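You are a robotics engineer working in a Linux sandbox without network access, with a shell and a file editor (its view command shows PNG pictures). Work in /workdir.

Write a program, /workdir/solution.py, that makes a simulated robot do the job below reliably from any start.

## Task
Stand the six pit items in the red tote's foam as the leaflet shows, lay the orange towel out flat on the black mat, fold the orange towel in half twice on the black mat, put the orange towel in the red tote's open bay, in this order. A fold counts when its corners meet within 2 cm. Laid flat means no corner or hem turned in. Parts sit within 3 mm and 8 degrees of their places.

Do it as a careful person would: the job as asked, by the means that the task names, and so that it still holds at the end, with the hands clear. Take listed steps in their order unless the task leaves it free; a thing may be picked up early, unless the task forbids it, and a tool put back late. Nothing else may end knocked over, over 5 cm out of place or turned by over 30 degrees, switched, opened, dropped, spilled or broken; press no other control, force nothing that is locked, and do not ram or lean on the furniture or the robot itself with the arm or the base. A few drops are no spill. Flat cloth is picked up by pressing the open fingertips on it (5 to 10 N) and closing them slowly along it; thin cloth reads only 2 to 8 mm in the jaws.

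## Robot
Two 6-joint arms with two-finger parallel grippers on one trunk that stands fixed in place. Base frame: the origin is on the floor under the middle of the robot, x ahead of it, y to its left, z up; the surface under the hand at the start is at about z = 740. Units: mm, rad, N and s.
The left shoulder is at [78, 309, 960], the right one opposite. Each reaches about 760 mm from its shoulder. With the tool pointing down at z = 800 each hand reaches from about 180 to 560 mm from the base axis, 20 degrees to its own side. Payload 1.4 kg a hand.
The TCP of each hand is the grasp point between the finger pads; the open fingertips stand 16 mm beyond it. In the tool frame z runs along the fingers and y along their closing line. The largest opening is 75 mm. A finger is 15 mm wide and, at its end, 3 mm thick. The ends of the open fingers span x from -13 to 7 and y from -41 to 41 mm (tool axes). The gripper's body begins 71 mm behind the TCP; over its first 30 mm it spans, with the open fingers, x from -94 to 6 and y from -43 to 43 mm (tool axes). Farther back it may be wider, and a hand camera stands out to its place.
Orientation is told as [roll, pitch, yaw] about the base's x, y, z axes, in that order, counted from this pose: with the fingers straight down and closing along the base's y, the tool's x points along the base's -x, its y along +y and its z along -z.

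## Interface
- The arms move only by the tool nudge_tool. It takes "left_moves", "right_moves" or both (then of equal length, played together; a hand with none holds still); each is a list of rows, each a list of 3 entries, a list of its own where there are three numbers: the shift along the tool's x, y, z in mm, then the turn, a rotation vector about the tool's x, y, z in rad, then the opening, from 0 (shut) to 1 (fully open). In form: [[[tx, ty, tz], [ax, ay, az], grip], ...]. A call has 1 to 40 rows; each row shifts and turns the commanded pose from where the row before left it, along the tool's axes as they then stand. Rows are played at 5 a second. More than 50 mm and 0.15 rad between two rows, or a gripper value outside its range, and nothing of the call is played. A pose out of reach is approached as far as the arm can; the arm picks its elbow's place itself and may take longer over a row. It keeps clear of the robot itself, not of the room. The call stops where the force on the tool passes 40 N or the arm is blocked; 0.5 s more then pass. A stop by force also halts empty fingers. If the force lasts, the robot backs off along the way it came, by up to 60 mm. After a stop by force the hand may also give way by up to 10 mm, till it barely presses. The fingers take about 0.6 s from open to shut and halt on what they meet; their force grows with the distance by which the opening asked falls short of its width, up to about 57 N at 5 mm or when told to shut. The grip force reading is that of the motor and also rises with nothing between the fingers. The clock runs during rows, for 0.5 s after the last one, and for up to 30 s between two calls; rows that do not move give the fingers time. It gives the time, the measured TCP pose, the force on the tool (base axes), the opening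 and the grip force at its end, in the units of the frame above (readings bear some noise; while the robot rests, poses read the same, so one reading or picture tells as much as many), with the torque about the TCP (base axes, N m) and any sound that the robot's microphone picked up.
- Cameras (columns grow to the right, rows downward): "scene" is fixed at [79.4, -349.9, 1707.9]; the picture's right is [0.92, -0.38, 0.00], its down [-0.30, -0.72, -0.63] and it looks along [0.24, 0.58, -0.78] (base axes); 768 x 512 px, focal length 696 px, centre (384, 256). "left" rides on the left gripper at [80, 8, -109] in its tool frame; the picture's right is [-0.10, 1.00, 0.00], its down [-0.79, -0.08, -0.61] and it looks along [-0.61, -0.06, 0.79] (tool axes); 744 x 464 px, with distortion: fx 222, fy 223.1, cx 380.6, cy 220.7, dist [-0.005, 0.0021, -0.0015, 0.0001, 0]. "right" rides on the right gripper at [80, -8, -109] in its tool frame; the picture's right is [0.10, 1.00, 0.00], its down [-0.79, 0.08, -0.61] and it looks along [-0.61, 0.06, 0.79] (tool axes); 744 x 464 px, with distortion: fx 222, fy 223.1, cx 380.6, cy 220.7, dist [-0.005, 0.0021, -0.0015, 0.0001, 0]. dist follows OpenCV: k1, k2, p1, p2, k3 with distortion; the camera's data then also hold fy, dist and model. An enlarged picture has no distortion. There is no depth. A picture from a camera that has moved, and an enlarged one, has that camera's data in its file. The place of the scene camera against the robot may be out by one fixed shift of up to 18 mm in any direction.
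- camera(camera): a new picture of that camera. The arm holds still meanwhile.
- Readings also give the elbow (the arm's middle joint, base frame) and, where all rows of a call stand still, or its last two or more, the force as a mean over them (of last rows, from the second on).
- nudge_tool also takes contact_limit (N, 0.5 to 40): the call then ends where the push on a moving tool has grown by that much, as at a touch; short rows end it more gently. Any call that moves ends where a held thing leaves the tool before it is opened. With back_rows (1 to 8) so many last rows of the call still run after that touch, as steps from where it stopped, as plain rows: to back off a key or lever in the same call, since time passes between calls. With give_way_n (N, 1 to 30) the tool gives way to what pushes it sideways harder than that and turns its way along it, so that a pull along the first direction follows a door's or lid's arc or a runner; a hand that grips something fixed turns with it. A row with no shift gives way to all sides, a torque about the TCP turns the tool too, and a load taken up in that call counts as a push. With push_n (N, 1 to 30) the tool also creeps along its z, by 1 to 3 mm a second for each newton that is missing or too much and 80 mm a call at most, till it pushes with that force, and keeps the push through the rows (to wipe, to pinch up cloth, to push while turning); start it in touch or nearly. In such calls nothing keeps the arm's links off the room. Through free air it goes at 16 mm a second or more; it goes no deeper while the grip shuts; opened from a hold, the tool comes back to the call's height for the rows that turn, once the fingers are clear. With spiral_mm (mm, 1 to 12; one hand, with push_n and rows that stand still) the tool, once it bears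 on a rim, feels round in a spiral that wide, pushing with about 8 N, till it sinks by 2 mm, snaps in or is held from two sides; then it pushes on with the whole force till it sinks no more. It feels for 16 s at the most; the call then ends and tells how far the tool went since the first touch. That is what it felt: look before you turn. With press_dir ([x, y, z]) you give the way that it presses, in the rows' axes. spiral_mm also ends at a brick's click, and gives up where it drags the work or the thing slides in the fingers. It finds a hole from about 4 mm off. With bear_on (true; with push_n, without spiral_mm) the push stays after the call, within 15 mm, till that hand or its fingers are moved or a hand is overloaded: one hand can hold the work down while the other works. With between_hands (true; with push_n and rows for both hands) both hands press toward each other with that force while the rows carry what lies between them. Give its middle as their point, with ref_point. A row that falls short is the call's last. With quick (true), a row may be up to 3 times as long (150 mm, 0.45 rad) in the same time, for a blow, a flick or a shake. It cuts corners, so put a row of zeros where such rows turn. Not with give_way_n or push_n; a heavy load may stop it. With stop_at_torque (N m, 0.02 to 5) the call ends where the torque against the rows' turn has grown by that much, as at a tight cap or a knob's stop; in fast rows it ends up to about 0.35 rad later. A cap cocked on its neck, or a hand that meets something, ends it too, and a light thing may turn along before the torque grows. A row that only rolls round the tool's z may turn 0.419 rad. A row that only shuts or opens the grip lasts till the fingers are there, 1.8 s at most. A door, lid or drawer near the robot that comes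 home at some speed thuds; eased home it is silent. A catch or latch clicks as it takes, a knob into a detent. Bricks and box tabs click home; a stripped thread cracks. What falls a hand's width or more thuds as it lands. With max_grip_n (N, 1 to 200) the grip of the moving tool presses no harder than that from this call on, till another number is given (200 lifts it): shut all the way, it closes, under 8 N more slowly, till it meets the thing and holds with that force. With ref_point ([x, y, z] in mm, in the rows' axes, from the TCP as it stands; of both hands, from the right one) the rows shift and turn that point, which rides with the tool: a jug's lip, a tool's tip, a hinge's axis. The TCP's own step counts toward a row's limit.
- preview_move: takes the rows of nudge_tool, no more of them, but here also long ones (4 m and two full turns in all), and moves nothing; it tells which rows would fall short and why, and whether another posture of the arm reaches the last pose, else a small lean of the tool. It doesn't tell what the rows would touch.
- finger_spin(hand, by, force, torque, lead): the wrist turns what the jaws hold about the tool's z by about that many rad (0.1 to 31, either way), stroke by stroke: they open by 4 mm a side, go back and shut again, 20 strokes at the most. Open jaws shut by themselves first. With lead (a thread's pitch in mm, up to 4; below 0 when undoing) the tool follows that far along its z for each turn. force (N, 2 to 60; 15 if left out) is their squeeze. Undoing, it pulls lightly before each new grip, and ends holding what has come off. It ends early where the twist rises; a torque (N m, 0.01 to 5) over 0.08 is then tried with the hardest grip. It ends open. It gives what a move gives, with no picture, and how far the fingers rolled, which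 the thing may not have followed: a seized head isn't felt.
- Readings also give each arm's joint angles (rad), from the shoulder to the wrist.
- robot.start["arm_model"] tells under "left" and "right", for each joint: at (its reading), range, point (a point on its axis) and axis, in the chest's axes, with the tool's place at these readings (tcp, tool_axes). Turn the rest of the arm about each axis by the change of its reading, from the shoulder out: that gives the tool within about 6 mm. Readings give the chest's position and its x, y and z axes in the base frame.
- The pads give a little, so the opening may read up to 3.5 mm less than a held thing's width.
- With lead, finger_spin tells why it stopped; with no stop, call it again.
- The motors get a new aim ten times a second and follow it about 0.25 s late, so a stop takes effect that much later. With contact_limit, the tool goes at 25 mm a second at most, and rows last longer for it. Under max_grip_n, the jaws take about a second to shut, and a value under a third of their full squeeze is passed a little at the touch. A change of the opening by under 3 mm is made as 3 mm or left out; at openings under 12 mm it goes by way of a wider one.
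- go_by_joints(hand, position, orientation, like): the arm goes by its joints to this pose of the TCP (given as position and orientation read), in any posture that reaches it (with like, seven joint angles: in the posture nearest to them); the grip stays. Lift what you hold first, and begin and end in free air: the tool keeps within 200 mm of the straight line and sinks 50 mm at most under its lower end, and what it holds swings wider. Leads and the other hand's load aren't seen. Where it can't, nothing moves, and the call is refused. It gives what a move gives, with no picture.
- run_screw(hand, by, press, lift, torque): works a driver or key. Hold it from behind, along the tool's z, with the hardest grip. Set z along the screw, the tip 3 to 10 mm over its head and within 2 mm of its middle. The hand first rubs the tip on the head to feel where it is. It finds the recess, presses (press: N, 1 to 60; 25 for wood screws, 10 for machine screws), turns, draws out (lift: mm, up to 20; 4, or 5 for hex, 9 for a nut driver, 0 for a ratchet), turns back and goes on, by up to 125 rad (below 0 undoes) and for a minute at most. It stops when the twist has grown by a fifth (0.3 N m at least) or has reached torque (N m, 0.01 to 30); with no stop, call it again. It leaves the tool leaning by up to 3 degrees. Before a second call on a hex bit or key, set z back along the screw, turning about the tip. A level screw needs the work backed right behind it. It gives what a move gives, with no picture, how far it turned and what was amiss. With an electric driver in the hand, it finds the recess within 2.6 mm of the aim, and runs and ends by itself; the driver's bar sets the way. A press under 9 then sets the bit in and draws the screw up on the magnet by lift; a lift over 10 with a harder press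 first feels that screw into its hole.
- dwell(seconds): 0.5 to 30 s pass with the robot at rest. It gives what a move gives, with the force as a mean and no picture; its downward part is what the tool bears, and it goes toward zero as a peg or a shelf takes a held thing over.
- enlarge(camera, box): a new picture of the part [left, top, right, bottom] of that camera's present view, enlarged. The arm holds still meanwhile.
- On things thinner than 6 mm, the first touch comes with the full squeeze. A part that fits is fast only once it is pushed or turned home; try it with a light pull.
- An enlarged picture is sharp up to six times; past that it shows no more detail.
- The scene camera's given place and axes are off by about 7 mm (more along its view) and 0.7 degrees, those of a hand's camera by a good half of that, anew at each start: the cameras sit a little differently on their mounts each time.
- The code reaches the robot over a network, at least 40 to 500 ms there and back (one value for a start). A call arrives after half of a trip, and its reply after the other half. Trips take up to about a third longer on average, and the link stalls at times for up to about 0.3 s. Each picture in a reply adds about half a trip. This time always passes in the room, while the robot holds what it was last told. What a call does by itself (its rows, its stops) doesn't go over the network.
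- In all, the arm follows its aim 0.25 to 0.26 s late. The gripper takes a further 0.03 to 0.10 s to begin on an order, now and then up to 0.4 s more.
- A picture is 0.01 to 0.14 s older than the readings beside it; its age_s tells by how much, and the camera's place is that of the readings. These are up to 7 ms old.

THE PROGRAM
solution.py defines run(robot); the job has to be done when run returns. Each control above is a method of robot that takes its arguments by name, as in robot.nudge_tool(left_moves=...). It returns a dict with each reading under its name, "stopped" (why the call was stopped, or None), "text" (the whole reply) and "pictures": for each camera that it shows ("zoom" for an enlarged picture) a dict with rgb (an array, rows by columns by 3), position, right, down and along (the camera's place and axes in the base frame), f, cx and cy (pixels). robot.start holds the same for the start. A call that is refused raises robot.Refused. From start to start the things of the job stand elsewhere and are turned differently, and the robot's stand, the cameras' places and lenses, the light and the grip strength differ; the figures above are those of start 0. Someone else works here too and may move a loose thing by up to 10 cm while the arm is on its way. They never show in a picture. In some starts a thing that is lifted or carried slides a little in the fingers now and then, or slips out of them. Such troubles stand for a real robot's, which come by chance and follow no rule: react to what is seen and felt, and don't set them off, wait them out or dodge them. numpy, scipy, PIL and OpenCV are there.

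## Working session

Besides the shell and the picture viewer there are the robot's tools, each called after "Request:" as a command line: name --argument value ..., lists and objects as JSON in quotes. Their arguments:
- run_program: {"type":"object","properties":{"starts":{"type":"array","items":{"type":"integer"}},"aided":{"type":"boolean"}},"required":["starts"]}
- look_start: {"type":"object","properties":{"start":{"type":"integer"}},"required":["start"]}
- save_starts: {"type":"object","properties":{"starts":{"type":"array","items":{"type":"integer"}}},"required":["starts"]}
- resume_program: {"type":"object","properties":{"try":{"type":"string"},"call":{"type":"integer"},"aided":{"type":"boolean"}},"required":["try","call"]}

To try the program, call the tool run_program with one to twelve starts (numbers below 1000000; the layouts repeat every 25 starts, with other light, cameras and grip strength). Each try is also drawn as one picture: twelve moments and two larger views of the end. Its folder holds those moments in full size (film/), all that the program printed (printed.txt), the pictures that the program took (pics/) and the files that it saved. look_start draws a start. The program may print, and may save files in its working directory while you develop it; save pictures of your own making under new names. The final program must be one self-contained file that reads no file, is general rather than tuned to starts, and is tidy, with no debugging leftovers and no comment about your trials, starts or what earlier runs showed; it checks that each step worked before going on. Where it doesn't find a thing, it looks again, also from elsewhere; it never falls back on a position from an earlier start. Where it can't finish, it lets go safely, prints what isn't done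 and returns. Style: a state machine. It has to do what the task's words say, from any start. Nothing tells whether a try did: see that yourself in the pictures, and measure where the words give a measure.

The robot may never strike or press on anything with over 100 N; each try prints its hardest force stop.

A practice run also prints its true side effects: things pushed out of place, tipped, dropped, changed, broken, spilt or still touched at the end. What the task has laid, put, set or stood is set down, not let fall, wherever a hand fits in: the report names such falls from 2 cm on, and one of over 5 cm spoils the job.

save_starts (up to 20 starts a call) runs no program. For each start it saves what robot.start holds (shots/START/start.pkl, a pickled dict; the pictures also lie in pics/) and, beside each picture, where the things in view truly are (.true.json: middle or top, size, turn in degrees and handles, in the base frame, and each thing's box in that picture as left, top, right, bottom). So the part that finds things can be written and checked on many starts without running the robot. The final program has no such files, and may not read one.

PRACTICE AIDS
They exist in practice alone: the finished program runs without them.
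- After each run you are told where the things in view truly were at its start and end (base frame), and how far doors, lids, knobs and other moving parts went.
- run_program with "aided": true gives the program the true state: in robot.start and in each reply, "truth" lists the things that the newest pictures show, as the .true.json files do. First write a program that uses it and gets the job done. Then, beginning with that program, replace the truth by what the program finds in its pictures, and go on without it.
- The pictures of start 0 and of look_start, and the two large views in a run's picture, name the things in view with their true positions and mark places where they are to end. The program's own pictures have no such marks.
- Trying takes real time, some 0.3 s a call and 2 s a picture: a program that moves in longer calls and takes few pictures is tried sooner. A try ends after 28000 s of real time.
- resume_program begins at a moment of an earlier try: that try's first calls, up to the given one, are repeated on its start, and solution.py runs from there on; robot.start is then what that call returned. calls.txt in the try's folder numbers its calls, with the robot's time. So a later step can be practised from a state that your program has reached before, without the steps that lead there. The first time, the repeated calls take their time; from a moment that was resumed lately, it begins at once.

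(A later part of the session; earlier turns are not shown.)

```bash
cd /workdir; cat src/50_towel.py
```

```text
# ---------------------------------------------------------------- laying the towel flat

HEM = 30.0
MOST_ROUNDS = 36
DEPTHS = {SHORT_SIDE: LONG_SIDE, LONG_SIDE: SHORT_SIDE, DIAGONAL: 270.0}      # how far the towel extends from such a line
TRAIL = ((-60, 470), (220, 200), (370, 25))      # steps along a line on the table, and their heights
SEARCH_PLACES = ((0, 0), (0, -300), (0, 220), (-150, 0))
FOR_PINCHING = np.array([(-155, -230), (165, 260)])      # lower and upper bounds of a part of the table
FOR_CLOTH = np.array([(-220, -250), (210, 300)])
FOR_BULK = np.array([(-45, -120), (90, 160)])


def astray(places, bounds):
    return (length(places[..., :2] - np.clip(places[..., :2], *bounds)) / 12) ** 2


@dataclass
class Edge:
    """A line on the table, or many: its middle, and the heading across it that leads away from the robot."""
    middle: np.ndarray
    away: float

    @classmethod
    def grid(cls, xs, ys, degrees):
        x, y, away = choices(xs, ys, np.radians(degrees))
        return cls(np.column_stack([x, y]), away)

    def __getitem__(self, index):
        return Edge(self.middle[index], self.away[index])

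    @property
    def along(self):
        """Heading from the right hand's end to the left one's."""
        return self.away + np.pi / 2

    def mark(self, hand, span, ahead=0.0, z=0.0):
        beside = SIDE[hand] * span / 2 * bearing(self.along)
        return at_height(self.middle + beside + np.asarray(ahead)[..., None] * bearing(self.away), z)

    def marks(self, span, *steps):
        """Each hand's marks for steps given as distance beyond the line, and height."""
        return {hand: np.array([self.mark(hand, span, *step) for step in steps]) for hand in HANDS}


class Spreader:
    """States that lay the towel flat. However it is held, a corner hangs lowest, and that lies free once the towel is
    drawn over the mat. So round by round the hands get from the heap to one corner, to two, and to those of an edge.
    Taken by the free corners of an edge, the towel is laid out toward the robot."""

    def __init__(self, rig, cloth, then):
        self.rig, self.cloth, self.then = rig, cloth, then
        self.edge = self.width = self.spread = self.corners = self.held = None
        self.kept, self.let_go = {}, []
        self.rounds = self.repeats = self.misses = 0
        self.chance = np.random.default_rng(0)
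        self.turned_back = self.done = False

    def burden(self, ways):
        """How hard it is for the hands to go these ways, and how near the hem hangs to other things at their start."""
        ends = [way[0] for way in ways.values()]
        room = self.rig.distance(at_height(np.linspace(ends[0], ends[-1], 9), 45.0), ("table", "towel", "rim", "foam")).min(0)
        return sum(self.cloth.strain(hand, way).max(0) for hand, way in ways.items()) + (np.maximum(28 - room, 0) / 15) ** 2

    def begin(self):
        """Chooses which edge of the flat towel faces the robot, and where."""
        plans = []
        for away, width, depth in ((0, LONG_SIDE, SHORT_SIDE), (90, SHORT_SIDE, LONG_SIDE)):
            lines = Edge.grid(np.arange(-40.0, 11, 5), np.arange(-40.0, 41, 5), [away])
            edges = Edge(lines.middle - (depth / 2 + 15) * bearing(lines.away), lines.away)
            costs = (self.burden(edges.marks(width - 2 * HEM, (depth + 35, depth), (HEM, 15))) + depth / 200
                     + sum((off_mat(ends).max(0) / 8) ** 2 for ends in edges.marks(width, (0, 0), (depth, 0)).values())
                     + length(lines.middle) / 30)
            for hand in HANDS:
                fold_pinch = lines.middle + [-125, 170 * SIDE[hand]]
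                costs += np.maximum(length(fold_pinch - self.rig.root(hand)[:2]) - 545, 0) / 15
            plans.append((costs.min(), edges[costs.argmin()], width))
        _, self.edge, self.width = min(plans, key=lambda plan: plan[0])
        return self.inspect

    def inspect(self):
        self.misses += 1
        self.spread = self.cloth.survey(np.array(SEARCH_PLACES[(self.misses - 1) % len(SEARCH_PLACES)]))
        self.misses = 0
        slack = min(2 * self.repeats, 5)
        self.done = not self.kept and self.spread.is_neat(0, slack) and off_mat(self.spread.rim).max() < 15 + slack
        if self.done or self.rounds >= MOST_ROUNDS:
            return self.then if self.done else None
        self.rounds += 1
        return self.choose

    def choose(self):
        """Two corners if they are worth it, or else one to hang the towel from."""
        rig, spread = self.rig, self.spread
        grasps = self.grasps([self.recognised(corner) for corner in spread.handles()
                              if all(length(corner.place - kept.place) > 70 for kept in self.kept.values())])
        grasps += [(0.0, hand, corner, rig.joints(hand)) for hand, corner in self.kept.items()]
        grasps = grasps or self.grasps([Corner(place, heading(spread.rim.mean(0) - place), 2.3, 15.0, 9.0)
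                                        for place in spread.rim[::60]])
        if not grasps:
            raise StepFailed("no hand reaches the towel")
        _, hand, corner, _ = min(grasps, key=lambda grasp: grasp[0] + self.trail_strain(grasp[1]) + self.risk(grasp[2])
                                 + 2 * self.was_held(grasp[2]))
        progress = 5 * spread.share - 2.5 * self.repeats * (spread.share < 0.9)
        plans = [(3 + progress + self.risk(corner), self.trail, {hand: corner})]
        for (cost, hand, left, q), (more, other, right, other_q) in itertools.product(grasps, repeat=2):
            line = left.place - right.place
            if (hand, other) == HANDS and length(line) > 70 and unit(line) @ self.cloth.leftward()[:2] > -0.35:
                plans.append((cost + more + self.pair_cost(left, right) + 0.03 * max(50 - rig.arms_apart(hand, q, other_q), 0),
                              self.take_pair, {hand: left, other: right}))
        _, state, self.corners = min(plans, key=lambda plan: plan[0])
        return state

    def grasps(self, corners):
        """The cost, hand, corner and posture of each pinch that can be made."""
        pinches = [(*self.cloth.pinch_pose(hand, corner), hand, corner) for hand in HANDS for corner in corners]
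        return [(cost / 2 + 8 * self.cloth.over_tote(corner), hand, corner, self.rig.solve(hand, goal @ FROM_TIPS)[0])
                for goal, cost, hand, corner in pinches if cost < NEVER]

    def risk(self, corner):
        return 3 * min(corner.doubt, 1) + 0.1 * corner.doubt + self.chance.uniform(0, 0.3 + self.rounds / 20)

    def was_held(self, corner):
        return any(length(corner.place - each.place) < 45 for each in self.let_go)

    def recognised(self, corner):
        """A corner that has just been let go is hardly more in doubt than when it was taken."""
        doubts = [each.doubt for each in self.let_go if length(corner.place - each.place) < 35]
        return replace(corner, doubt=min([corner.doubt, *doubts]))

    def extents(self, left, right):
        """How far the towel lies beyond the line through two corners, and how far on the robot's side of it."""
        beyond = (self.spread.rim - left.place) @ axes(heading(right.place - left.place))[1]
        return beyond.max(), -beyond.min()

    def pair_cost(self, left, right):
        """How unlike the wanted edge two corners are. It is a free hem, and shares one corner with any other line."""
        beyond, before = self.extents(left, right)
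        again = self.was_held(left) + self.was_held(right)
        misfit = abs(length(left.place - right.place) - self.width + 15)
        if self.held == self.width:
            history = (0, 1.5, 1.5 * self.turned_back + 0.7 * self.repeats)[again] + 2 * (before > beyond)
        else:
            history = (3 * (bool(self.held) and misfit > 40), 0, 4)[again]
        covered = np.interp(self.spread.hem_share(left, right), (0.77, 0.97), (2.8, 0))
        return self.risk(left) + self.risk(right) + history + max(covered, min(misfit / 60, 2)) + misfit / 600

    def free_hands(self):
        """Lets go of a kept corner that is not among the chosen ones."""
        for hand, corner in self.kept.items():
            if self.corners.get(hand) is not corner:
                self.cloth.release(hand)
        self.kept = {}

    def sure_hands(self):
        """The hands that have one of the towel's own corners, and only one layer of it."""
        for hand, corner in self.corners.items():
            self.corners[hand] = replace(corner, doubt=max(corner.doubt, (self.rig.width(hand) - TWO_LAYERS) / 1.5))
        return [hand for hand, corner in self.corners.items() if corner.doubt < 1]

    def trail_strain(self, hand):
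        return self.cloth.strain(hand, np.array([0, 60, TRAIL[0][1]]))

    def unfold(self, corner, layers):
        """Pinches the uppermost of a folded towel's corners; a narrow pinch leaves the layer under it lying."""
        hand = min(HANDS, key=lambda hand: self.cloth.pinch_pose(hand, corner)[1] + self.trail_strain(hand))
        self.rig.rest(OTHER[hand])
        self.cloth.pinch(hand, corner, layers=layers, openings=(30, 38, 46, PINCH_OPENING))
        self.corners, self.done = {hand: replace(corner, doubt=0.25)}, False
        return self.trail

    def trail(self):
        """Hangs the towel from a corner and draws it out to its length, with an end in the reach of each hand."""
        (hand, corner), = self.corners.items()
        self.held, self.repeats = None, 0
        self.free_hands()
        self.rig.rest(OTHER[hand])
        if not self.rig.holds(hand):
            self.cloth.pinch(hand, corner)
        lines = Edge.grid(np.arange(-100.0, 121, 20), np.arange(-180.0, 201, 20), np.arange(0, 360, 12))
        way = lines.marks(0, *TRAIL)[hand]
        tail, bulk, head = lines.marks(0, (-10, 0), (150, 0), (390, 0))[hand]
        sequels = [(3.0, (), {each: tail, OTHER[each]: head}) for each in HANDS]
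        sequels += [(0.0, (hand,), {hand: way[-1], OTHER[hand]: tail}) for hand in self.sure_hands()]
        costs = astray(bulk, FOR_BULK) + astray(1.2 * tail, FOR_PINCHING) + astray(1.1 * head, FOR_PINCHING)
        return self.lay_best(self.plans({hand: way}, costs, sequels))

    def take_pair(self):
        """Pinched cloth stays face up, so the held hem lands flat only with the towel on the side where it lay."""
        left, right = self.corners.values()
        self.free_hands()
        self.cloth.pinch_edge(self.corners)
        span = self.cloth.stretch()
        held = min(DEPTHS, key=lambda line: abs(line - 2.5 * HEM - span))
        self.held, self.repeats = held, (self.repeats + 1) * (held == self.held)
        beyond, before = self.extents(left, right)
        free = before < 35 or before < beyond and self.spread.hem_share(left, right) > 0.9
        clean = (held == self.width and free and max(left.doubt, right.doubt) < 1.5
                 and min(length(left.place - right.place), span + HEM) > self.width - 70)
        self.turned_back = not clean and beyond > before
        return self.lay_out if clean else self.draw_out

    def draw_out(self):
        """Lays the towel down away from the robot, so that the corners that hang lowest come to lie in reach. An edge
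        of which a corner is to be kept rather goes toward the robot, if that keeps it from being turned back."""
        sure = self.sure_hands()
        if self.turned_back and sure and self.held not in (self.width, DIAGONAL):
            return self.lay_best(self.drawings(sure, 1, 5.0) + self.drawings(sure, -1))
        return self.lay_best(self.drawings(sure, 1))

    def drawings(self, sure, onward, cost=0.0):
        span, wanted = self.cloth.span() - 10, self.held == self.width
        drawn = DEPTHS[self.held] - 25 - 45 * (self.turned_back or not wanted) + 25 * (len(sure) < 2)
        cut = max(drawn - 255, 0) * (onward < 0)
        steps = np.array([(-60, drawn + 65), (0.4 * drawn, 0.55 * drawn), (drawn - cut, 25 + 0.6 * cut)]) * [onward, 1]
        lines = Edge.grid(onward * np.arange(-180.0, 61, 15), onward * np.arange(-225.0, 151, 15), np.arange(-45, 121, 15))
        ways, diagonal = lines.marks(span, *steps), self.held == DIAGONAL
        hem = {hand: lines.mark(hand, 170 if diagonal else span + 70) for hand in HANDS}
        turn = wrap(lines.along - heading(self.cloth.leftward()))
        costs = cost + length(lines.mark("left", 0, drawn / 2 * onward)) / 200 + (turn / 1.2) ** 4
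        costs += sum(astray(ways[hand][-1], FOR_PINCHING) + astray(lines.mark(hand, 330 if diagonal else span + 70), FOR_CLOTH)
                     for hand in HANDS)
        sequels = [(4 * self.corners[hand].doubt, (hand,), {hand: ways[hand][-1], OTHER[hand]: hem[hand]})
                   for hand in sure if not wanted]
        return self.plans(ways, costs, sequels or [(0.0, (), hem)])

    def plans(self, ways, costs, sequels):
        """The better ones of many ways, each with its cost and the hands that keep hold after it. A sequel has a cost,
        those hands, and where both hands will have their next corners."""
        cloth, costs, plans = self.cloth, costs + self.burden(ways), []
        for cost, keepers, places in sequels:
            crossed = np.maximum(-0.1 - unit(places["left"] - places["right"]) @ cloth.leftward(), 0)
            totals = costs + cost + 12 * crossed + sum(cloth.strain(hand, place) + astray(place, FOR_PINCHING)
                                                       for hand, place in places.items())
            for line in totals.argsort()[:60]:
                chosen = {hand: way[:, line] for hand, way in ways.items()}
                jostle = cloth.jostle(chosen).max() + cloth.jostle({hand: place[line] for hand, place in places.items()})
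                plans.append((totals[line] + jostle, chosen, keepers))
        return plans

    def lay_best(self, plans):
        return self.lay_down(*min(plans, key=lambda plan: plan[0])[1:])

    def lay_out(self):
        """The far hem has to land beyond its place: cloth that is pushed rolls under. Strained arms sag."""
        span, depth = self.cloth.span() - 5, DEPTHS[self.width]
        sag = min(8 * self.burden(self.edge.marks(span, (depth + 35, depth))), 10)
        steps = (depth + 35, depth - 15 + sag), (depth - 100, depth - 145), (HEM - 10, 22)
        return self.lay_down(self.edge.marks(span, *steps))

    def lay_down(self, ways, keepers=()):
        """Lays the towel along the ways and lets go, but for a corner that is needed again."""
        cloth = self.cloth
        cloth.lay(ways, BRISK)
        laid = {hand: replace(corner, place=cloth.tips(hand)[:2] + cloth.flap(hand), doubt=corner.doubt + 0.25)
                for hand, corner in self.corners.items()}
        self.let_go, self.kept = list(laid.values()), {hand: laid[hand] for hand in keepers}
        if len(keepers) < len(ways):
            cloth.release(*set(ways) - set(keepers))
        return self.inspect

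    def recover(self):
        """Goes on with a corner that is still held up; else lowers what the hands hold onto the middle of the mat."""
        rig, cloth = self.rig, self.cloth
        had_pair, self.held, self.kept, self.let_go = self.held, None, {}, []
        rig.blocks.pop("towel", None)
        holders = [hand for hand in HANDS if rig.holds(hand)]
        with suppress(StepFailed):
            for hand in set(HANDS) - set(holders):
                rig.let_go(hand)
                rig.rest(hand)
        with suppress(StepFailed):
            for hand in holders:
                cloth.take_hold(hand, rig.tool(hand) @ inverse(FROM_TIPS))
            top = max((cloth.tips(hand)[2] for hand in holders), default=0)
            if top > 70 and had_pair and len(holders) == 1 and self.trail_strain(*holders) < 1:
                self.corners = {hand: Corner(cloth.tips(hand)[:2], 0.0, doubt=0.25) for hand in holders}
                return self.trail
            if top > 70:
                beside = cloth.leftward() * min(cloth.span() / 2, 110)
                cloth.sweep({hand: at_height(SIDE[hand] * beside, np.array([top, 45])) for hand in holders})
        for hand in HANDS:
            rig.let_go(hand)
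        return self.inspect
```

```bash
cd /workdir; cat src/45_cloth.py
```

```text
# ---------------------------------------------------------------- seeing and handling cloth

LONG_SIDE, SHORT_SIDE, LAYER = 400.0, 280.0, 6.0
NEAT_SIDES = (((272, 392), (296, 416)), ((132, 390), (152, 415)), ((122, 180), (162, 210)))
NEAT_CUT, NEAT_SHARE = (18, 32, 32), (0.936, 0.4, 0.18)
DIAGONAL = np.hypot(LONG_SIDE, SHORT_SIDE)
TABLE_GRID = np.stack(np.meshgrid(np.arange(-194.0, 240), np.arange(-560.0, 330)), -1)
PINCH_OPENING, PINCH_PRESS_N = 52.0, 9.0
CAREFUL, BRISK = 12, 110      # speeds, in mm a row
TWO_LAYERS = 5.6      # the least opening that a pinch of them reads
PLEAT = 11.0      # how much cloth a pinch at the hem draws in from the inner side
CUBE = np.array(list(itertools.product((0, -1, 1), repeat=3)))
PATCH_STEP = 0.5
PATCH = np.stack(np.meshgrid(*[np.arange(0, 110, PATCH_STEP)] * 2), -1)
WEDGE = np.array([place for place in itertools.product(np.arange(3, 25, 1.5), repeat=2) if length(place) < 25])
SMOOTH_OUT = ((0, 0, 8), (0, 0, 14), (4, 0, 22), (10, 0, 30), (17, 0, 39), (24, 1, 48), (27, 12, 48), (27, 30, 48))
FROM_TIPS = pose([0, 0, -FINGERTIP])
NO_POINTS = np.zeros((0, 3))


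def bearing(angle):
    return np.stack([np.cos(angle), np.sin(angle)], -1)


def axes(toward):
    """The level directions along a heading and to the left of it."""
    return bearing(toward + np.array([0, np.pi / 2]))


def tilted(places, toward, tilt):
    """Frames whose x runs toward a heading, tilted so that a tool that hangs in them points that way."""
    return pose(places, turn_about(2, toward) @ turn_about(1, -np.asarray(tilt)))


def choices(*values):
    return [grid.ravel() for grid in np.meshgrid(*values)]


def off_mat(places):
    return length(np.maximum(abs(places[..., :2]) - MAT_HALF, 0))


@dataclass(eq=False)
class Corner:
    """A corner of the towel's outline. Blunt is how far the cloth stays short of where its sides would meet; the doubt
    is 0 for one of the towel's own corners that lies flat, and 1 or more for the end of a fold."""
    place: np.ndarray
    inward: float
    angle: float = np.pi / 2
    blunt: float = 0.0
    doubt: float = 1.0

    def pinch_middles(self, closings, opening=PINCH_OPENING):
        """For each closing direction, a place where one fingertip is well on the cloth and the other on its hem."""
        normals = bearing(self.inward + (np.pi - self.angle) / 2 * np.array([1, -1]))
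        deeper = bearing(closings) @ normals.T
        deeper *= np.where(deeper.sum(-1, keepdims=True) < 0, -1, 1)
        depths = 11 + np.maximum(11 * deeper, -opening / 2 * deeper)
        return self.place + depths @ np.linalg.inv(normals).T + max(self.blunt - 4, 0) * bearing(self.inward)


def carve(pictures, points):
    """Which points are orange in all the pictures that show them, and how many pictures show each."""
    orange, views = np.ones(points.shape[:-1], bool), np.zeros(points.shape[:-1], int)
    for picture in pictures:
        pixels = picture.project(points)
        is_orange = picture.sample(picture.orange, pixels) > 0.5
        shown = picture.within(pixels) & (is_orange | (picture.sample(picture.covered, pixels) == 0))
        orange &= is_orange | ~shown
        views += shown
    return orange & (views > 0), views


class Spread:
    """What the towel covers of the table, if it is so many layers thick."""

    def __init__(self, pictures, layers=1, least_area=2000):
        self.pictures, self.layers = pictures, layers
        orange, views = carve(pictures, at_height(TABLE_GRID, np.array([1, LAYER * layers - 1])[:, None, None]))
        orange, views = orange.all(0), views.min(0)
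        cloth = cv2.morphologyEx(np.uint8(orange), cv2.MORPH_CLOSE, np.ones((5, 5)))
        contours = cv2.findContours(cloth, cv2.RETR_EXTERNAL, cv2.CHAIN_APPROX_NONE)[0]
        contour = max(contours, key=cv2.contourArea, default=np.zeros((1, 1, 2), np.int32))
        self.area = cv2.contourArea(contour)
        self.share = self.area / (LONG_SIDE * SHORT_SIDE)
        if self.area < least_area:
            raise StepFailed("the towel is not in sight")
        cells = gaussian_filter1d(np.float64(contour[:, 0]), 1.5, axis=0, mode="wrap")
        way = np.cumsum(length(cells - np.roll(cells, 1, 0)))
        cells = np.column_stack([np.interp(np.arange(way[0], way[-1]), way, axis) for axis in cells.T])
        unseen = np.pad(np.uint8(views == 0)[1:-1, 1:-1], 1, constant_values=1)
        self.open_ended = cv2.dilate(unseen, np.ones((7, 7)))[tuple(np.int32(cells.round()).T[::-1])] > 0
        self.rim = cells + TABLE_GRID[0, 0]
        self.corners = self.find_corners()

    def shows(self, place):
        return carve(self.pictures, at_height(place + 10 * ring(8), 0.0))[1].all()

    def find_corners(self):
        def along(mm):
            return np.roll(self.rim, -mm, 0)

        sides = np.stack([heading(along(26) - along(8)), heading(along(-26) - along(-8))], 1)
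        angles = (sides[:, 0] - sides[:, 1]) % (2 * np.pi)
        sharpness = -((heading(along(16) - self.rim) - heading(along(-16) - self.rim)) % (2 * np.pi))
        unsure = maximum_filter1d(np.uint8(self.open_ended), 41, mode="wrap")
        peaks = (sharpness == maximum_filter1d(sharpness, 33, mode="wrap")) & (angles < 2.3) & (unsure == 0)
        corners = []
        for i in np.nonzero(peaks)[0]:
            angle, inward = max(angles[i], 0.8), sides[i, 1] + angles[i] / 2
            normals = bearing(inward + (np.pi - angle) / 2 * np.array([-1, 1]))
            place = np.linalg.solve(normals, np.sum(normals * [along(10)[i], along(-10)[i]], 1))
            doubt = self.crookedness(i) / 0.6 + self.shading(place + WEDGE @ axes(inward - np.pi / 4)) / 0.02 - 1.5
            corners.append(Corner(place, inward, angle, length(self.rim - place).min(), max(doubt, 0)))
        return corners

    def crookedness(self, index):
        """How far the outline round one of its points strays from a right angle."""
        before, after = (np.take(self.rim, index + way * np.arange(25), 0, mode="wrap") for way in (-1, 1))
        both = np.vstack([before - before.mean(0), (after - after.mean(0)) @ axes(np.pi / 2)])
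        return np.linalg.svd(both)[1][1] / np.sqrt(len(both))

    def best_view(self, points):
        """The picture that shows most of these points; of equal ones, that from most nearly above."""
        return max(self.pictures, key=lambda picture: np.mean(picture.shows(picture.project(points))
                                                              + 0.05 * unit(picture.frame[:3, 3] - points)[..., 2]))

    def shading(self, places):
        """How uneven the cloth's colour is at these places, beyond a steady slope of the light."""
        picture = self.best_view(at_height(places, 5.0))
        shades = np.log(np.mean([picture.sample(picture.rgb, picture.project(at_height(places + 1.5 * step[:2], 5.0)))
                                 for step in CUBE[::3]], 0) + 8)
        plane = at_height(places, 1.0)
        return np.std(shades - plane @ np.linalg.lstsq(plane, shades, rcond=None)[0])

    def hem_share(self, a, b):
        """For how much of the way between two corners one edge of the cloth runs along uncovered."""
        aside = np.arange(-28, 29)[:, None] * axes(heading(b.place - a.place))[1]
        strip = at_height(np.linspace(a.place, b.place, 100)[8:-8, None] + aside, 9.0)
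        picture = self.best_view(strip)
        pixels = picture.project(strip)
        slopes = length(gaussian_filter1d(np.log(picture.sample(picture.rgb, pixels) + 8), 0.9, axis=1, order=1))
        edges = np.where(picture.within(pixels) & (picture.sample(picture.covered, pixels) == 0),
                         np.interp(slopes / (np.median(slopes) + 1e-6), (2, 5), (0, 1)), 0.9)
        merit = off_corner = -NEVER * (length(aside) > 14)
        for row in edges:
            merit = maximum_filter1d(merit, 3) + row
        return (merit + off_corner).max() / len(edges)

    def box(self, toward):
        """Middle, heading and sides of the tightest rectangle, told along the side that is nearest to a heading."""
        middle, sides, angle = cv2.minAreaRect(np.float32(self.rim))
        quarters = round((toward - np.radians(angle)) / (np.pi / 2))
        return np.array(middle), np.radians(angle) + quarters * np.pi / 2, np.roll(sides, quarters)

    def box_corners(self, toward):
        """The corners of that rectangle: near right, near left, far right, far left."""
        middle, toward, sides = self.box(toward)
        ends = np.array(list(itertools.product((-1, 1), repeat=2)))
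        return [Corner(place, toward + heading(-end), blunt=length(self.rim - place).min())
                for end, place in zip(ends, middle + sides / 2 * ends @ axes(toward))]

    def is_neat(self, folds, slack=0):
        """Whether this is the full rectangle of a towel that is flat, or truly folded so many times."""
        sides = np.sort(self.box(0.0)[2])
        least, most = NEAT_SIDES[folds]
        return ((least <= sides + slack).all() and (sides <= most).all() and self.share > NEAT_SHARE[folds] - slack / 300
                and max(corner.blunt for corner in self.box_corners(0.0)) < NEAT_CUT[folds] + slack)

    def handles(self):
        """The corners to choose from. An outline that nearly fills its rectangle has one at each corner of that."""
        framed = [self.corner_like(corner, 25) for corner in self.box_corners(0.0)]
        if self.is_neat(0, slack=8):
            return [replace(corner, doubt=min(corner.doubt, 0.5)) for corner in framed]
        full = self.area > 0.88 * self.box(0.0)[2].prod()
        return self.corners + [corner for corner in framed if full and corner.blunt < 30 and corner not in self.corners]

    def confirmed_by(self, picture):
        """The outline as one more picture trims it, if that shows the towel still in its place."""
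        trimmed = Spread(self.pictures + [picture], self.layers)
        if np.sum(length(self.rim[:, None] - trimmed.rim[::5]).min(1) > 8 + 4 * self.layers) > 80:
            raise StepFailed("the towel has been moved")
        return trimmed

    def outer_corners(self, corner):
        """Where the layers of an expected corner stand out farthest, to its right and to its left."""
        near = np.nonzero(length(self.rim - corner.place) < 48)[0]
        if len(near):
            outer = near[(self.rim[near] @ bearing(corner.inward + np.array([-0.42, 0.42])).T).argmin(0)]
            if not self.open_ended[outer].any() and length(self.rim[outer] - corner.place).max() < 45:
                return self.rim[outer]
        return np.tile(corner.place, (2, 1))

    def top_corner(self, corner):
        """The uppermost layer's corner: as far out as a wedge of cloth goes that no edge runs across."""
        places = corner.place + (PATCH - 25) @ axes(corner.inward - np.pi / 4)
        points = at_height(places, (LAYER + 0.5) * self.layers)
        picture = self.best_view(points[30:120:9, 30:120:9])
        pixels = picture.project(points)
        shades = np.moveaxis(np.log(picture.sample(picture.rgb, pixels) + 8), -1, 0)
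        slopes = length(np.stack([gaussian_gradient_magnitude(shade, 1.4) for shade in shades], -1))
        orange, views = carve([picture], points)
        if not orange.any():
            raise StepFailed("the towel's corner is not in sight")
        edges = (views > 0) & (~orange | (slopes > 4 * np.median(slopes[orange])))
        wedge = (length(PATCH) < 42) & (abs(heading(PATCH) - np.pi / 4) < 0.65)
        crossed = cv2.filter2D(np.float32(edges), -1, np.float32(wedge), anchor=(0, 0), borderType=cv2.BORDER_CONSTANT)
        place = places.reshape(-1, 2)[np.argmin(crossed * PATCH_STEP ** 2 + PATCH.sum(-1))]
        return Corner(place - 1.3 * bearing(corner.inward), corner.inward)

    def corner_like(self, corner, within):
        """This outline's corner that best answers to an expected one; that one itself if none is made out."""
        near = [each for each in self.corners
                if length(each.place - corner.place) < within and np.cos(each.inward - corner.inward) > 0.7]
        return min(near, key=lambda each: length(each.place - corner.place) + within / 3 * min(each.doubt, 1), default=corner)


class ClothHands:
    """The rig's hands at work on the towel. Poses are those of the fingertips. A hand that holds cloth is kept
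    turned as it took hold, but for a bend that reach and room ask for."""

    def __init__(self, rig):
        self.rig = rig
        self.wanted, self.bend, self.planned = {}, {}, {}
        self.flaps = dict.fromkeys(HANDS, np.zeros(3))

    def tips(self, hand):
        return (self.rig.tool(hand) @ inverse(FROM_TIPS))[:3, 3]

    def span(self):
        return length(self.tips("left") - self.tips("right"))

    def flap(self, hand):
        """Where the held corner comes to lie, from the fingertips."""
        return self.wanted[hand][:2, :3] @ self.flaps[hand]

    def leftward(self):
        return unit(self.rig.root("left") - self.rig.root("right"))

    def over_tote(self, corner):
        return replace(self.rig.obstacles()["rim"], hollow=False).across(at_height(corner.place, 0.0)) < 5

    def strain(self, hand, points):
        """How near these places of the fingertips are to the end of the arm's reach, or to a shoulder."""
        distance, other = (length((points - self.rig.root(each))[..., :2]) for each in (hand, OTHER[hand]))
        beyond = np.maximum(distance - np.interp(points[..., 2], (0, 25, 100, 300, 500), (580, 655, 700, 730, 690)), 0)
        return np.minimum((beyond / 30) ** 3, beyond / 4) + (np.maximum(235 - np.minimum(distance, other), 0) / 30) ** 2

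    def posture(self, hand, points):
        """Rough joint angles for these places of the fingertips, with the hand leaning out as far as it has to."""
        way = points - self.rig.root(hand)
        tool, arm = WRIST_LINK + WRIST_TO_TCP[2] + FINGERTIP, UPPER_ARM + FOREARM[2]
        play = np.arccos(np.clip((length(way) ** 2 + tool ** 2 - arm ** 2) / (2 * tool * length(way)), -1, 1))
        lean = np.maximum(np.arccos(-unit(way)[..., 2]) - play, 0.3)
        return self.rig.solve(hand, pose(points, tool_turn(heading(way), lean)) @ FROM_TIPS)[0]

    def jostle(self, places):
        """How much the arms are in each other's way with the fingertips at these places; one without a place rests."""
        rig = self.rig
        left, right = (self.posture(hand, places[hand]) if hand in places else rig.solve(hand, rig.rest_pose(hand))[0]
                       for hand in HANDS)
        return (np.maximum(50 - rig.arms_apart("left", left, right), 0) / 25) ** 2

    def awkwardness(self, hand, poses, opening):
        """How near poses bring the arm to the ends of its joints, to obstacles and to the other arm."""
        rig = self.rig
        q, margin = rig.solve(hand, poses @ FROM_TIPS)
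        points, radii = rig.body(hand, q, opening + 5)
        room = np.minimum(rig.distance(points, ("towel", "table")) - 6, points[..., 2] + 100 * (radii < 1) - 4)
        crowding = rig.crowding(hand, q) if opening else 0.12 * np.maximum(38 - rig.arms_apart(hand, q, self.planned[OTHER[hand]]), 0)
        return (60 * np.maximum(0.08 - margin, 0) + 3 * np.maximum(0.25 - margin, 0)
                + 0.3 * np.maximum(radii - room, 0).max(-1) + crowding)

    def ease(self, hand, poses, bends=np.zeros(3), steps=(0.48, 0.32, 0.16, 0.08), opening=0):
        """Bends poses as little as reach and room ask; tells them, their bends and their costs."""
        for step in steps:
            trials = bends[..., None, :] + step * CUBE + np.zeros((len(poses), 1, 1))
            turns = from_rotvec(trials.reshape(-1, 3)).reshape(len(poses), -1, 3, 3)
            bent = pose(poses[:, None, :3, 3], turns @ poses[:, None, :3, :3])
            costs = 1.5 * length(trials) ** 2 + self.awkwardness(hand, bent, opening)
            best = np.arange(len(poses)), costs.argmin(1)
            bends = trials[best]
        return bent[best], bends, costs[best]

    def view(self, place, distance):
        """An enlarged picture of the towel, from the free hand that is best placed to look at this place."""
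        rig = self.rig
        hand = min(HANDS, key=lambda hand: abs(np.log(length(rig.root(hand)[:2] - place) / 400)) + NEVER * rig.holds(hand))
        if not rig.holds(OTHER[hand]):
            rig.rest(OTHER[hand])
        rig.go(hand, rig.viewpoint(hand, at_height(place, 0.0), distance, gaze=0.2), opening=0)
        if rig.width(hand) > 2 * NO_LAYER:
            rig.load[hand] = NO_POINTS
            raise StepFailed("the towel clings to the fingers")
        return rig.look(hand, at_height(Spread([rig.look(hand)]).rim, 0.0))

    def survey(self, place, layers=1):
        """The whole outline of the towel; looks again where a part of it is hidden."""
        pictures = []
        for distance in (440, 360, 300):
            pictures.append(self.view(place, distance / layers ** 0.35))
            spread = Spread(pictures, layers)
            unknown = spread.open_ended
            for hand in filter(self.rig.holds, HANDS):
                unknown = unknown & (length(spread.rim - self.tips(hand)[:2]) > 110)
            if unknown.sum() < 12:
                break
            place = spread.rim[gaussian_filter1d(np.float32(unknown), 25, mode="wrap").argmax()]
        self.rig.blocks["towel"] = Heap(cv2.convexHull(np.float32(spread.rim))[:, 0], 40.0)
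        return spread

    def pinch_pose(self, hand, corner, closing=None):
        """The best pose for pinching a corner, closing along the given heading if it can, and its cost. Fingers that
        point toward the towel's body have to turn less against the cloth when they reach out with it."""
        rig = self.rig
        azimuth, lean = choices(np.radians(np.arange(0, 360, 10)) + (closing or 0), np.radians(np.arange(-24, 50, 6)))
        poses = pose(at_height(corner.pinch_middles(azimuth + np.pi / 2), 0.0), tool_turn(azimuth, lean))
        costs = rig.pose_costs(hand, shifted(poses @ FROM_TIPS, 8 * UP), PINCH_OPENING, spare=("towel",))
        if closing is not None:
            costs += 2 * abs(np.cos(azimuth - closing)) + 1.2 * (1 - (lean + 0.15) * np.cos(azimuth - corner.inward))
        costs += rig.crowding(hand, rig.solve(hand, shifted(poses @ FROM_TIPS, 60 * UP))[0])
        while costs.min() < NEVER and not self.can_press(hand, poses[costs.argmin()]):
            costs[costs.argmin()] = NEVER
        return poses[costs.argmin()], costs.min()

    def can_press(self, hand, goal):
        """The aim that presses the fingertips down lies far below them, and has to clear the shoulder plate too."""
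        rig = self.rig
        touching = rig.calibration.reading_for(hand, shifted(goal, LAYER / 2 * UP) @ FROM_TIPS)
        q = solve_joints(hand, pressing_aims(hand, touching, [1.15 * PINCH_PRESS_N]))[0]
        points, radii = rig.body(hand, q, PINCH_OPENING)
        return (block_distance(rig.obstacles()["trunk"], points) - radii).min() > -3

    def choose_grip(self, hand, frames, opening):
        """The pose within these frames, closing along their x, that is the easiest to take in the first of them
        and to keep in the others; and its cost."""
        side, lean, yaw = map(np.radians, choices([-90, 90], np.arange(-72, 73, 6), [-24, -12, 0, 12, 24]))
        poses = pose(frames[0, :3, 3], turn_about(2, yaw) @ frames[0, :3, :3] @ tool_turn(side, lean))
        costs = self.awkwardness(hand, poses, opening) + 8 * yaw ** 2 + 0.4 * lean ** 2
        few = costs.argsort()[:20]
        grips = inverse(frames[0]) @ poses[few]
        costs = costs[few] + sum(self.ease(hand, frame @ grips)[2] for frame in frames[1:])
        return grips[costs.argmin()], costs.min()

    def hover(self, hand, goal, opening=PINCH_OPENING):
        """Goes above a pose, more upright and nodding, so that the camera sees the mat past the fingers; but no
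        farther than lets it see that place past the shoulder plate."""
        nods = turn_about(0, 0.65 * goal[2, 1]) @ turn_about(1, np.arange(0, 0.7, 0.1) - max(0.35 + np.arcsin(goal[2, 0]), 0))
        above = shifted(goal, at_height(-70 * abs(goal[2, 1]) * goal[:2, 2], 95.0)) @ pose(np.zeros(3), nods)
        tools = self.ease(hand, above, opening=opening)[0] @ FROM_TIPS
        sights = np.linspace((tools @ camera_mount(hand))[:, :3, 3], goal[:3, 3], 40)
        room = block_distance(self.rig.obstacles()["trunk"], sights).min(0)
        self.rig.go(hand, tools[np.minimum(room, 5).argmax()], opening=opening)

    def pinch(self, hand, corner, closing=None, layers=1, openings=(PINCH_OPENING,) * 4):
        """Looks closely at a corner of so many layers and pinches the uppermost; follows it if it has moved, and tries
        again if it escapes."""
        for opening in openings:
            goal, cost = self.pinch_pose(hand, corner, closing)
            if cost >= NEVER:
                break
            self.hover(hand, goal)
            spread = Spread([self.rig.look(hand)], layers, least_area=200)
            if spread.shows(corner.place) and length(spread.rim - corner.place).min() > corner.blunt + 10:
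                corner, last = spread.corner_like(corner, 120), corner
                if corner is last:
                    break
                continue
            corner = spread.corner_like(corner, 20) if layers == 1 else spread.top_corner(corner)
            goal[:3, 3] = at_height(corner.pinch_middles(heading(goal[:3, 1]), opening), (layers - 1) * LAYER)
            if self.pinch_at(hand, goal, opening):
                flap = (corner.place - goal[:2, 3]) @ goal[:2, :3]
                self.flaps[hand] = flap + [0, np.copysign(PLEAT, flap[1]), 0]
                if self.over_tote(corner):
                    self.sweep({hand: [at_height(goal[:2, 3], 90.0)]}, CAREFUL)
                return
        raise StepFailed(f"the {hand} hand does not get the towel's corner")

    def pinch_edge(self, corners):
        """Gets a corner into each hand, the farther one first; that hand makes room for the other."""
        rig, along = self.rig, heading(corners["left"].place - corners["right"].place)
        second, first = sorted(HANDS, key=lambda hand: length(corners[hand].place - rig.root(hand)[:2]) + NEVER * rig.holds(hand))
        if not rig.holds(first):
            self.pinch(first, corners[first], along)
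        apart = self.tips(first)[:2] - corners[second].place
        if length(apart) < 170:
            aside = unit(unit(apart) + 0.5 * SIDE[first] * self.leftward()[:2])
            self.sweep({first: [at_height(np.clip(corners[second].place + 190 * aside, -MAT_HALF, MAT_HALF), 70.0)]})
        self.pinch(second, corners[second], along)

    def poise(self, hand, goal, opening):
        """Brings the open fingers exactly over a pose."""
        self.rig.move(hand, shifted(goal @ FROM_TIPS, 40 * UP), opening=opening)
        self.rig.look(hand)
        self.rig.settle(hand, shifted(goal @ FROM_TIPS, 22 * UP), within=1.5, tries=3)

    def pinch_at(self, hand, goal, opening=PINCH_OPENING):
        """Presses the open fingertips on the cloth, closes them and lifts a little; tells whether they hold a pleat.
        Cloth that slides under a fingertip may end the call as a thing that has left the tool; then it goes on."""
        rig = self.rig
        self.poise(hand, goal, opening)
        touching = shifted(rig.aim[hand], (goal[2, 3] + LAYER / 2 - self.tips(hand)[2]) * UP)
        forces = PINCH_PRESS_N * np.interp(np.arange(21), (-1, 3, 16, 20), (0, 1, 1.15, 0))
        way = [touching, *pressing_aims(hand, touching, forces), *between(touching, shifted(touching, 35 * UP), 12)]
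        openings, row = np.interp(np.arange(len(way)), (5, 16), (opening, 0)), 0
        for _ in range(3):
            lead = between(rig.aim[hand], way[row], 7)[:-1]
            stopped = rig.play({hand: lead + way[row:]}, {hand: np.pad(openings[row:], (len(lead), 0), "edge")}, max_grip_n=200)
            if not stopped or "left the tool" not in stopped:
                break
            row = np.argmax(openings <= max(rig.width(hand), 0))
        if stopped or not NO_LAYER < rig.width(hand) < 20:
            rig.grip(hand, PINCH_OPENING)
            rig.let_go(hand)
            return False
        self.take_hold(hand, goal)
        return True

    def take_hold(self, hand, goal):
        """Notes that the hand has shut on the towel at a pose, and checks it."""
        self.rig.load[hand] = NO_POINTS
        self.rig.hang_free(hand)
        self.wanted[hand] = shifted(goal, self.tips(hand)[2] * UP - goal[2, 3] * UP)
        self.bend[hand] = np.zeros(3)
        self.check_holds()

    def check_holds(self):
        for hand in HANDS:
            if self.rig.load[hand] is not None and not self.rig.holds(hand):
                raise StepFailed(f"the {hand} hand does not hold the towel")

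    def steer(self, ways, speed=15):
        """Takes the holding fingertips through equally many poses for each hand; tells their last poses. Careful moves
        make up for the sag that the arms have at their start."""
        rig, aims, last = self.rig, {hand: [] for hand in ways}, {}
        sags = {hand: np.clip((rig.aim[hand] - rig.read(hand))[2, 3], -20, 30) * (speed <= CAREFUL) * UP for hand in ways}
        self.planned = {hand: rig.joints(hand) for hand in HANDS}
        for goals in zip(*ways.values()):
            count = max(len(between(self.wanted[hand], goal, 45, 0.25)) for hand, goal in zip(ways, goals))
            for hand, goal in zip(ways, goals):
                for share in np.arange(1, count + 1) / count:
                    wanted = twisted(self.wanted[hand], share * twist_between(self.wanted[hand], goal))
                    (last[hand],), self.bend[hand], _ = self.ease(hand, wanted[None], self.bend[hand], (0.2, 0.08, 0.04))
                    q = solve_joints(hand, rig.calibration.reading_for(hand, shifted(last[hand], sags[hand]) @ FROM_TIPS))[0]
                    self.planned[hand] = np.clip(q, JOINT_LOW + 0.02, JOINT_HIGH - 0.02)
                    aims[hand].append(link_frames(hand, self.planned[hand])[6])
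                self.wanted[hand] = goal
        rig.pass_through(aims, speed, slack=80 if speed < 30 else NEVER)
        self.check_holds()
        return last

    def sweep(self, ways, speed=35):
        """Takes the holding fingertips through places. Two hands turn with the line between them, one with its arm."""
        places = {hand: np.vstack([self.wanted[hand][:3, 3], way]) for hand, way in ways.items()}
        yaws = {hand: heading(way - places.get(OTHER[hand], self.rig.root(hand))) for hand, way in places.items()}
        return self.steer({hand: pose(way, turn_about(2, yaws[hand][1:] - yaws[hand][0]) @ self.wanted[hand][:3, :3])
                           for hand, way in ways.items()}, speed)

    def stretch(self):
        """Holds the towel up between both hands and draws it taut; tells the fingertips' distance."""
        wanted = self.span() - 70
        while wanted < DIAGONAL and self.span() > wanted - 28:
            wanted += 40 if self.span() > wanted - 18 else 22
            self.sweep({hand: [[-40, 0, 410] + SIDE[hand] * wanted / 2 * self.leftward()] for hand in HANDS})
        return self.span()

    def lay(self, ways, speed=48):
        """Lets the towel hang still at the first places. Its lowest part lands briskly, or it would roll under."""
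        self.sweep({hand: [at_height((self.tips(hand) + way[0]) / 2, 0.9 * max(self.tips(hand)[2], way[0, 2])), way[0]]
                    for hand, way in ways.items()})
        self.rig.call("dwell", seconds=1.0)
        self.sweep({hand: way[1:2] for hand, way in ways.items()}, speed)
        self.sweep({hand: way[2:] for hand, way in ways.items()}, speed=22)

    def slip_off(self, towards, steps):
        """Lets go in steps, each a distance toward the hand's heading, a rise and an opening; then rises clear."""
        rig = self.rig
        ahead, rise, openings = np.transpose(steps)
        shifts = {hand: at_height(ahead[:, None] * bearing(toward), rise) for hand, toward in towards.items()}
        rig.play({hand: shifted(rig.aim[hand], shifts[hand] @ rig.calibration.base[:3, :3]) for hand in towards},
                 dict.fromkeys(towards, openings))
        for hand in towards:
            rig.load[hand], self.wanted[hand] = None, shifted(self.wanted[hand], shifts[hand][-1])
        self.sweep({hand: [self.wanted[hand][:3, 3] + (100 - rise[-1]) * UP] for hand in towards})

    def release(self, *hands):
        """Opens the fingers slowly, so that the inner one stays and the outer one strokes the corner out."""
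        self.slip_off({hand: heading(self.wanted[hand][:3, 1] * self.flaps[hand][1]) for hand in hands}, SMOOTH_OUT)
```

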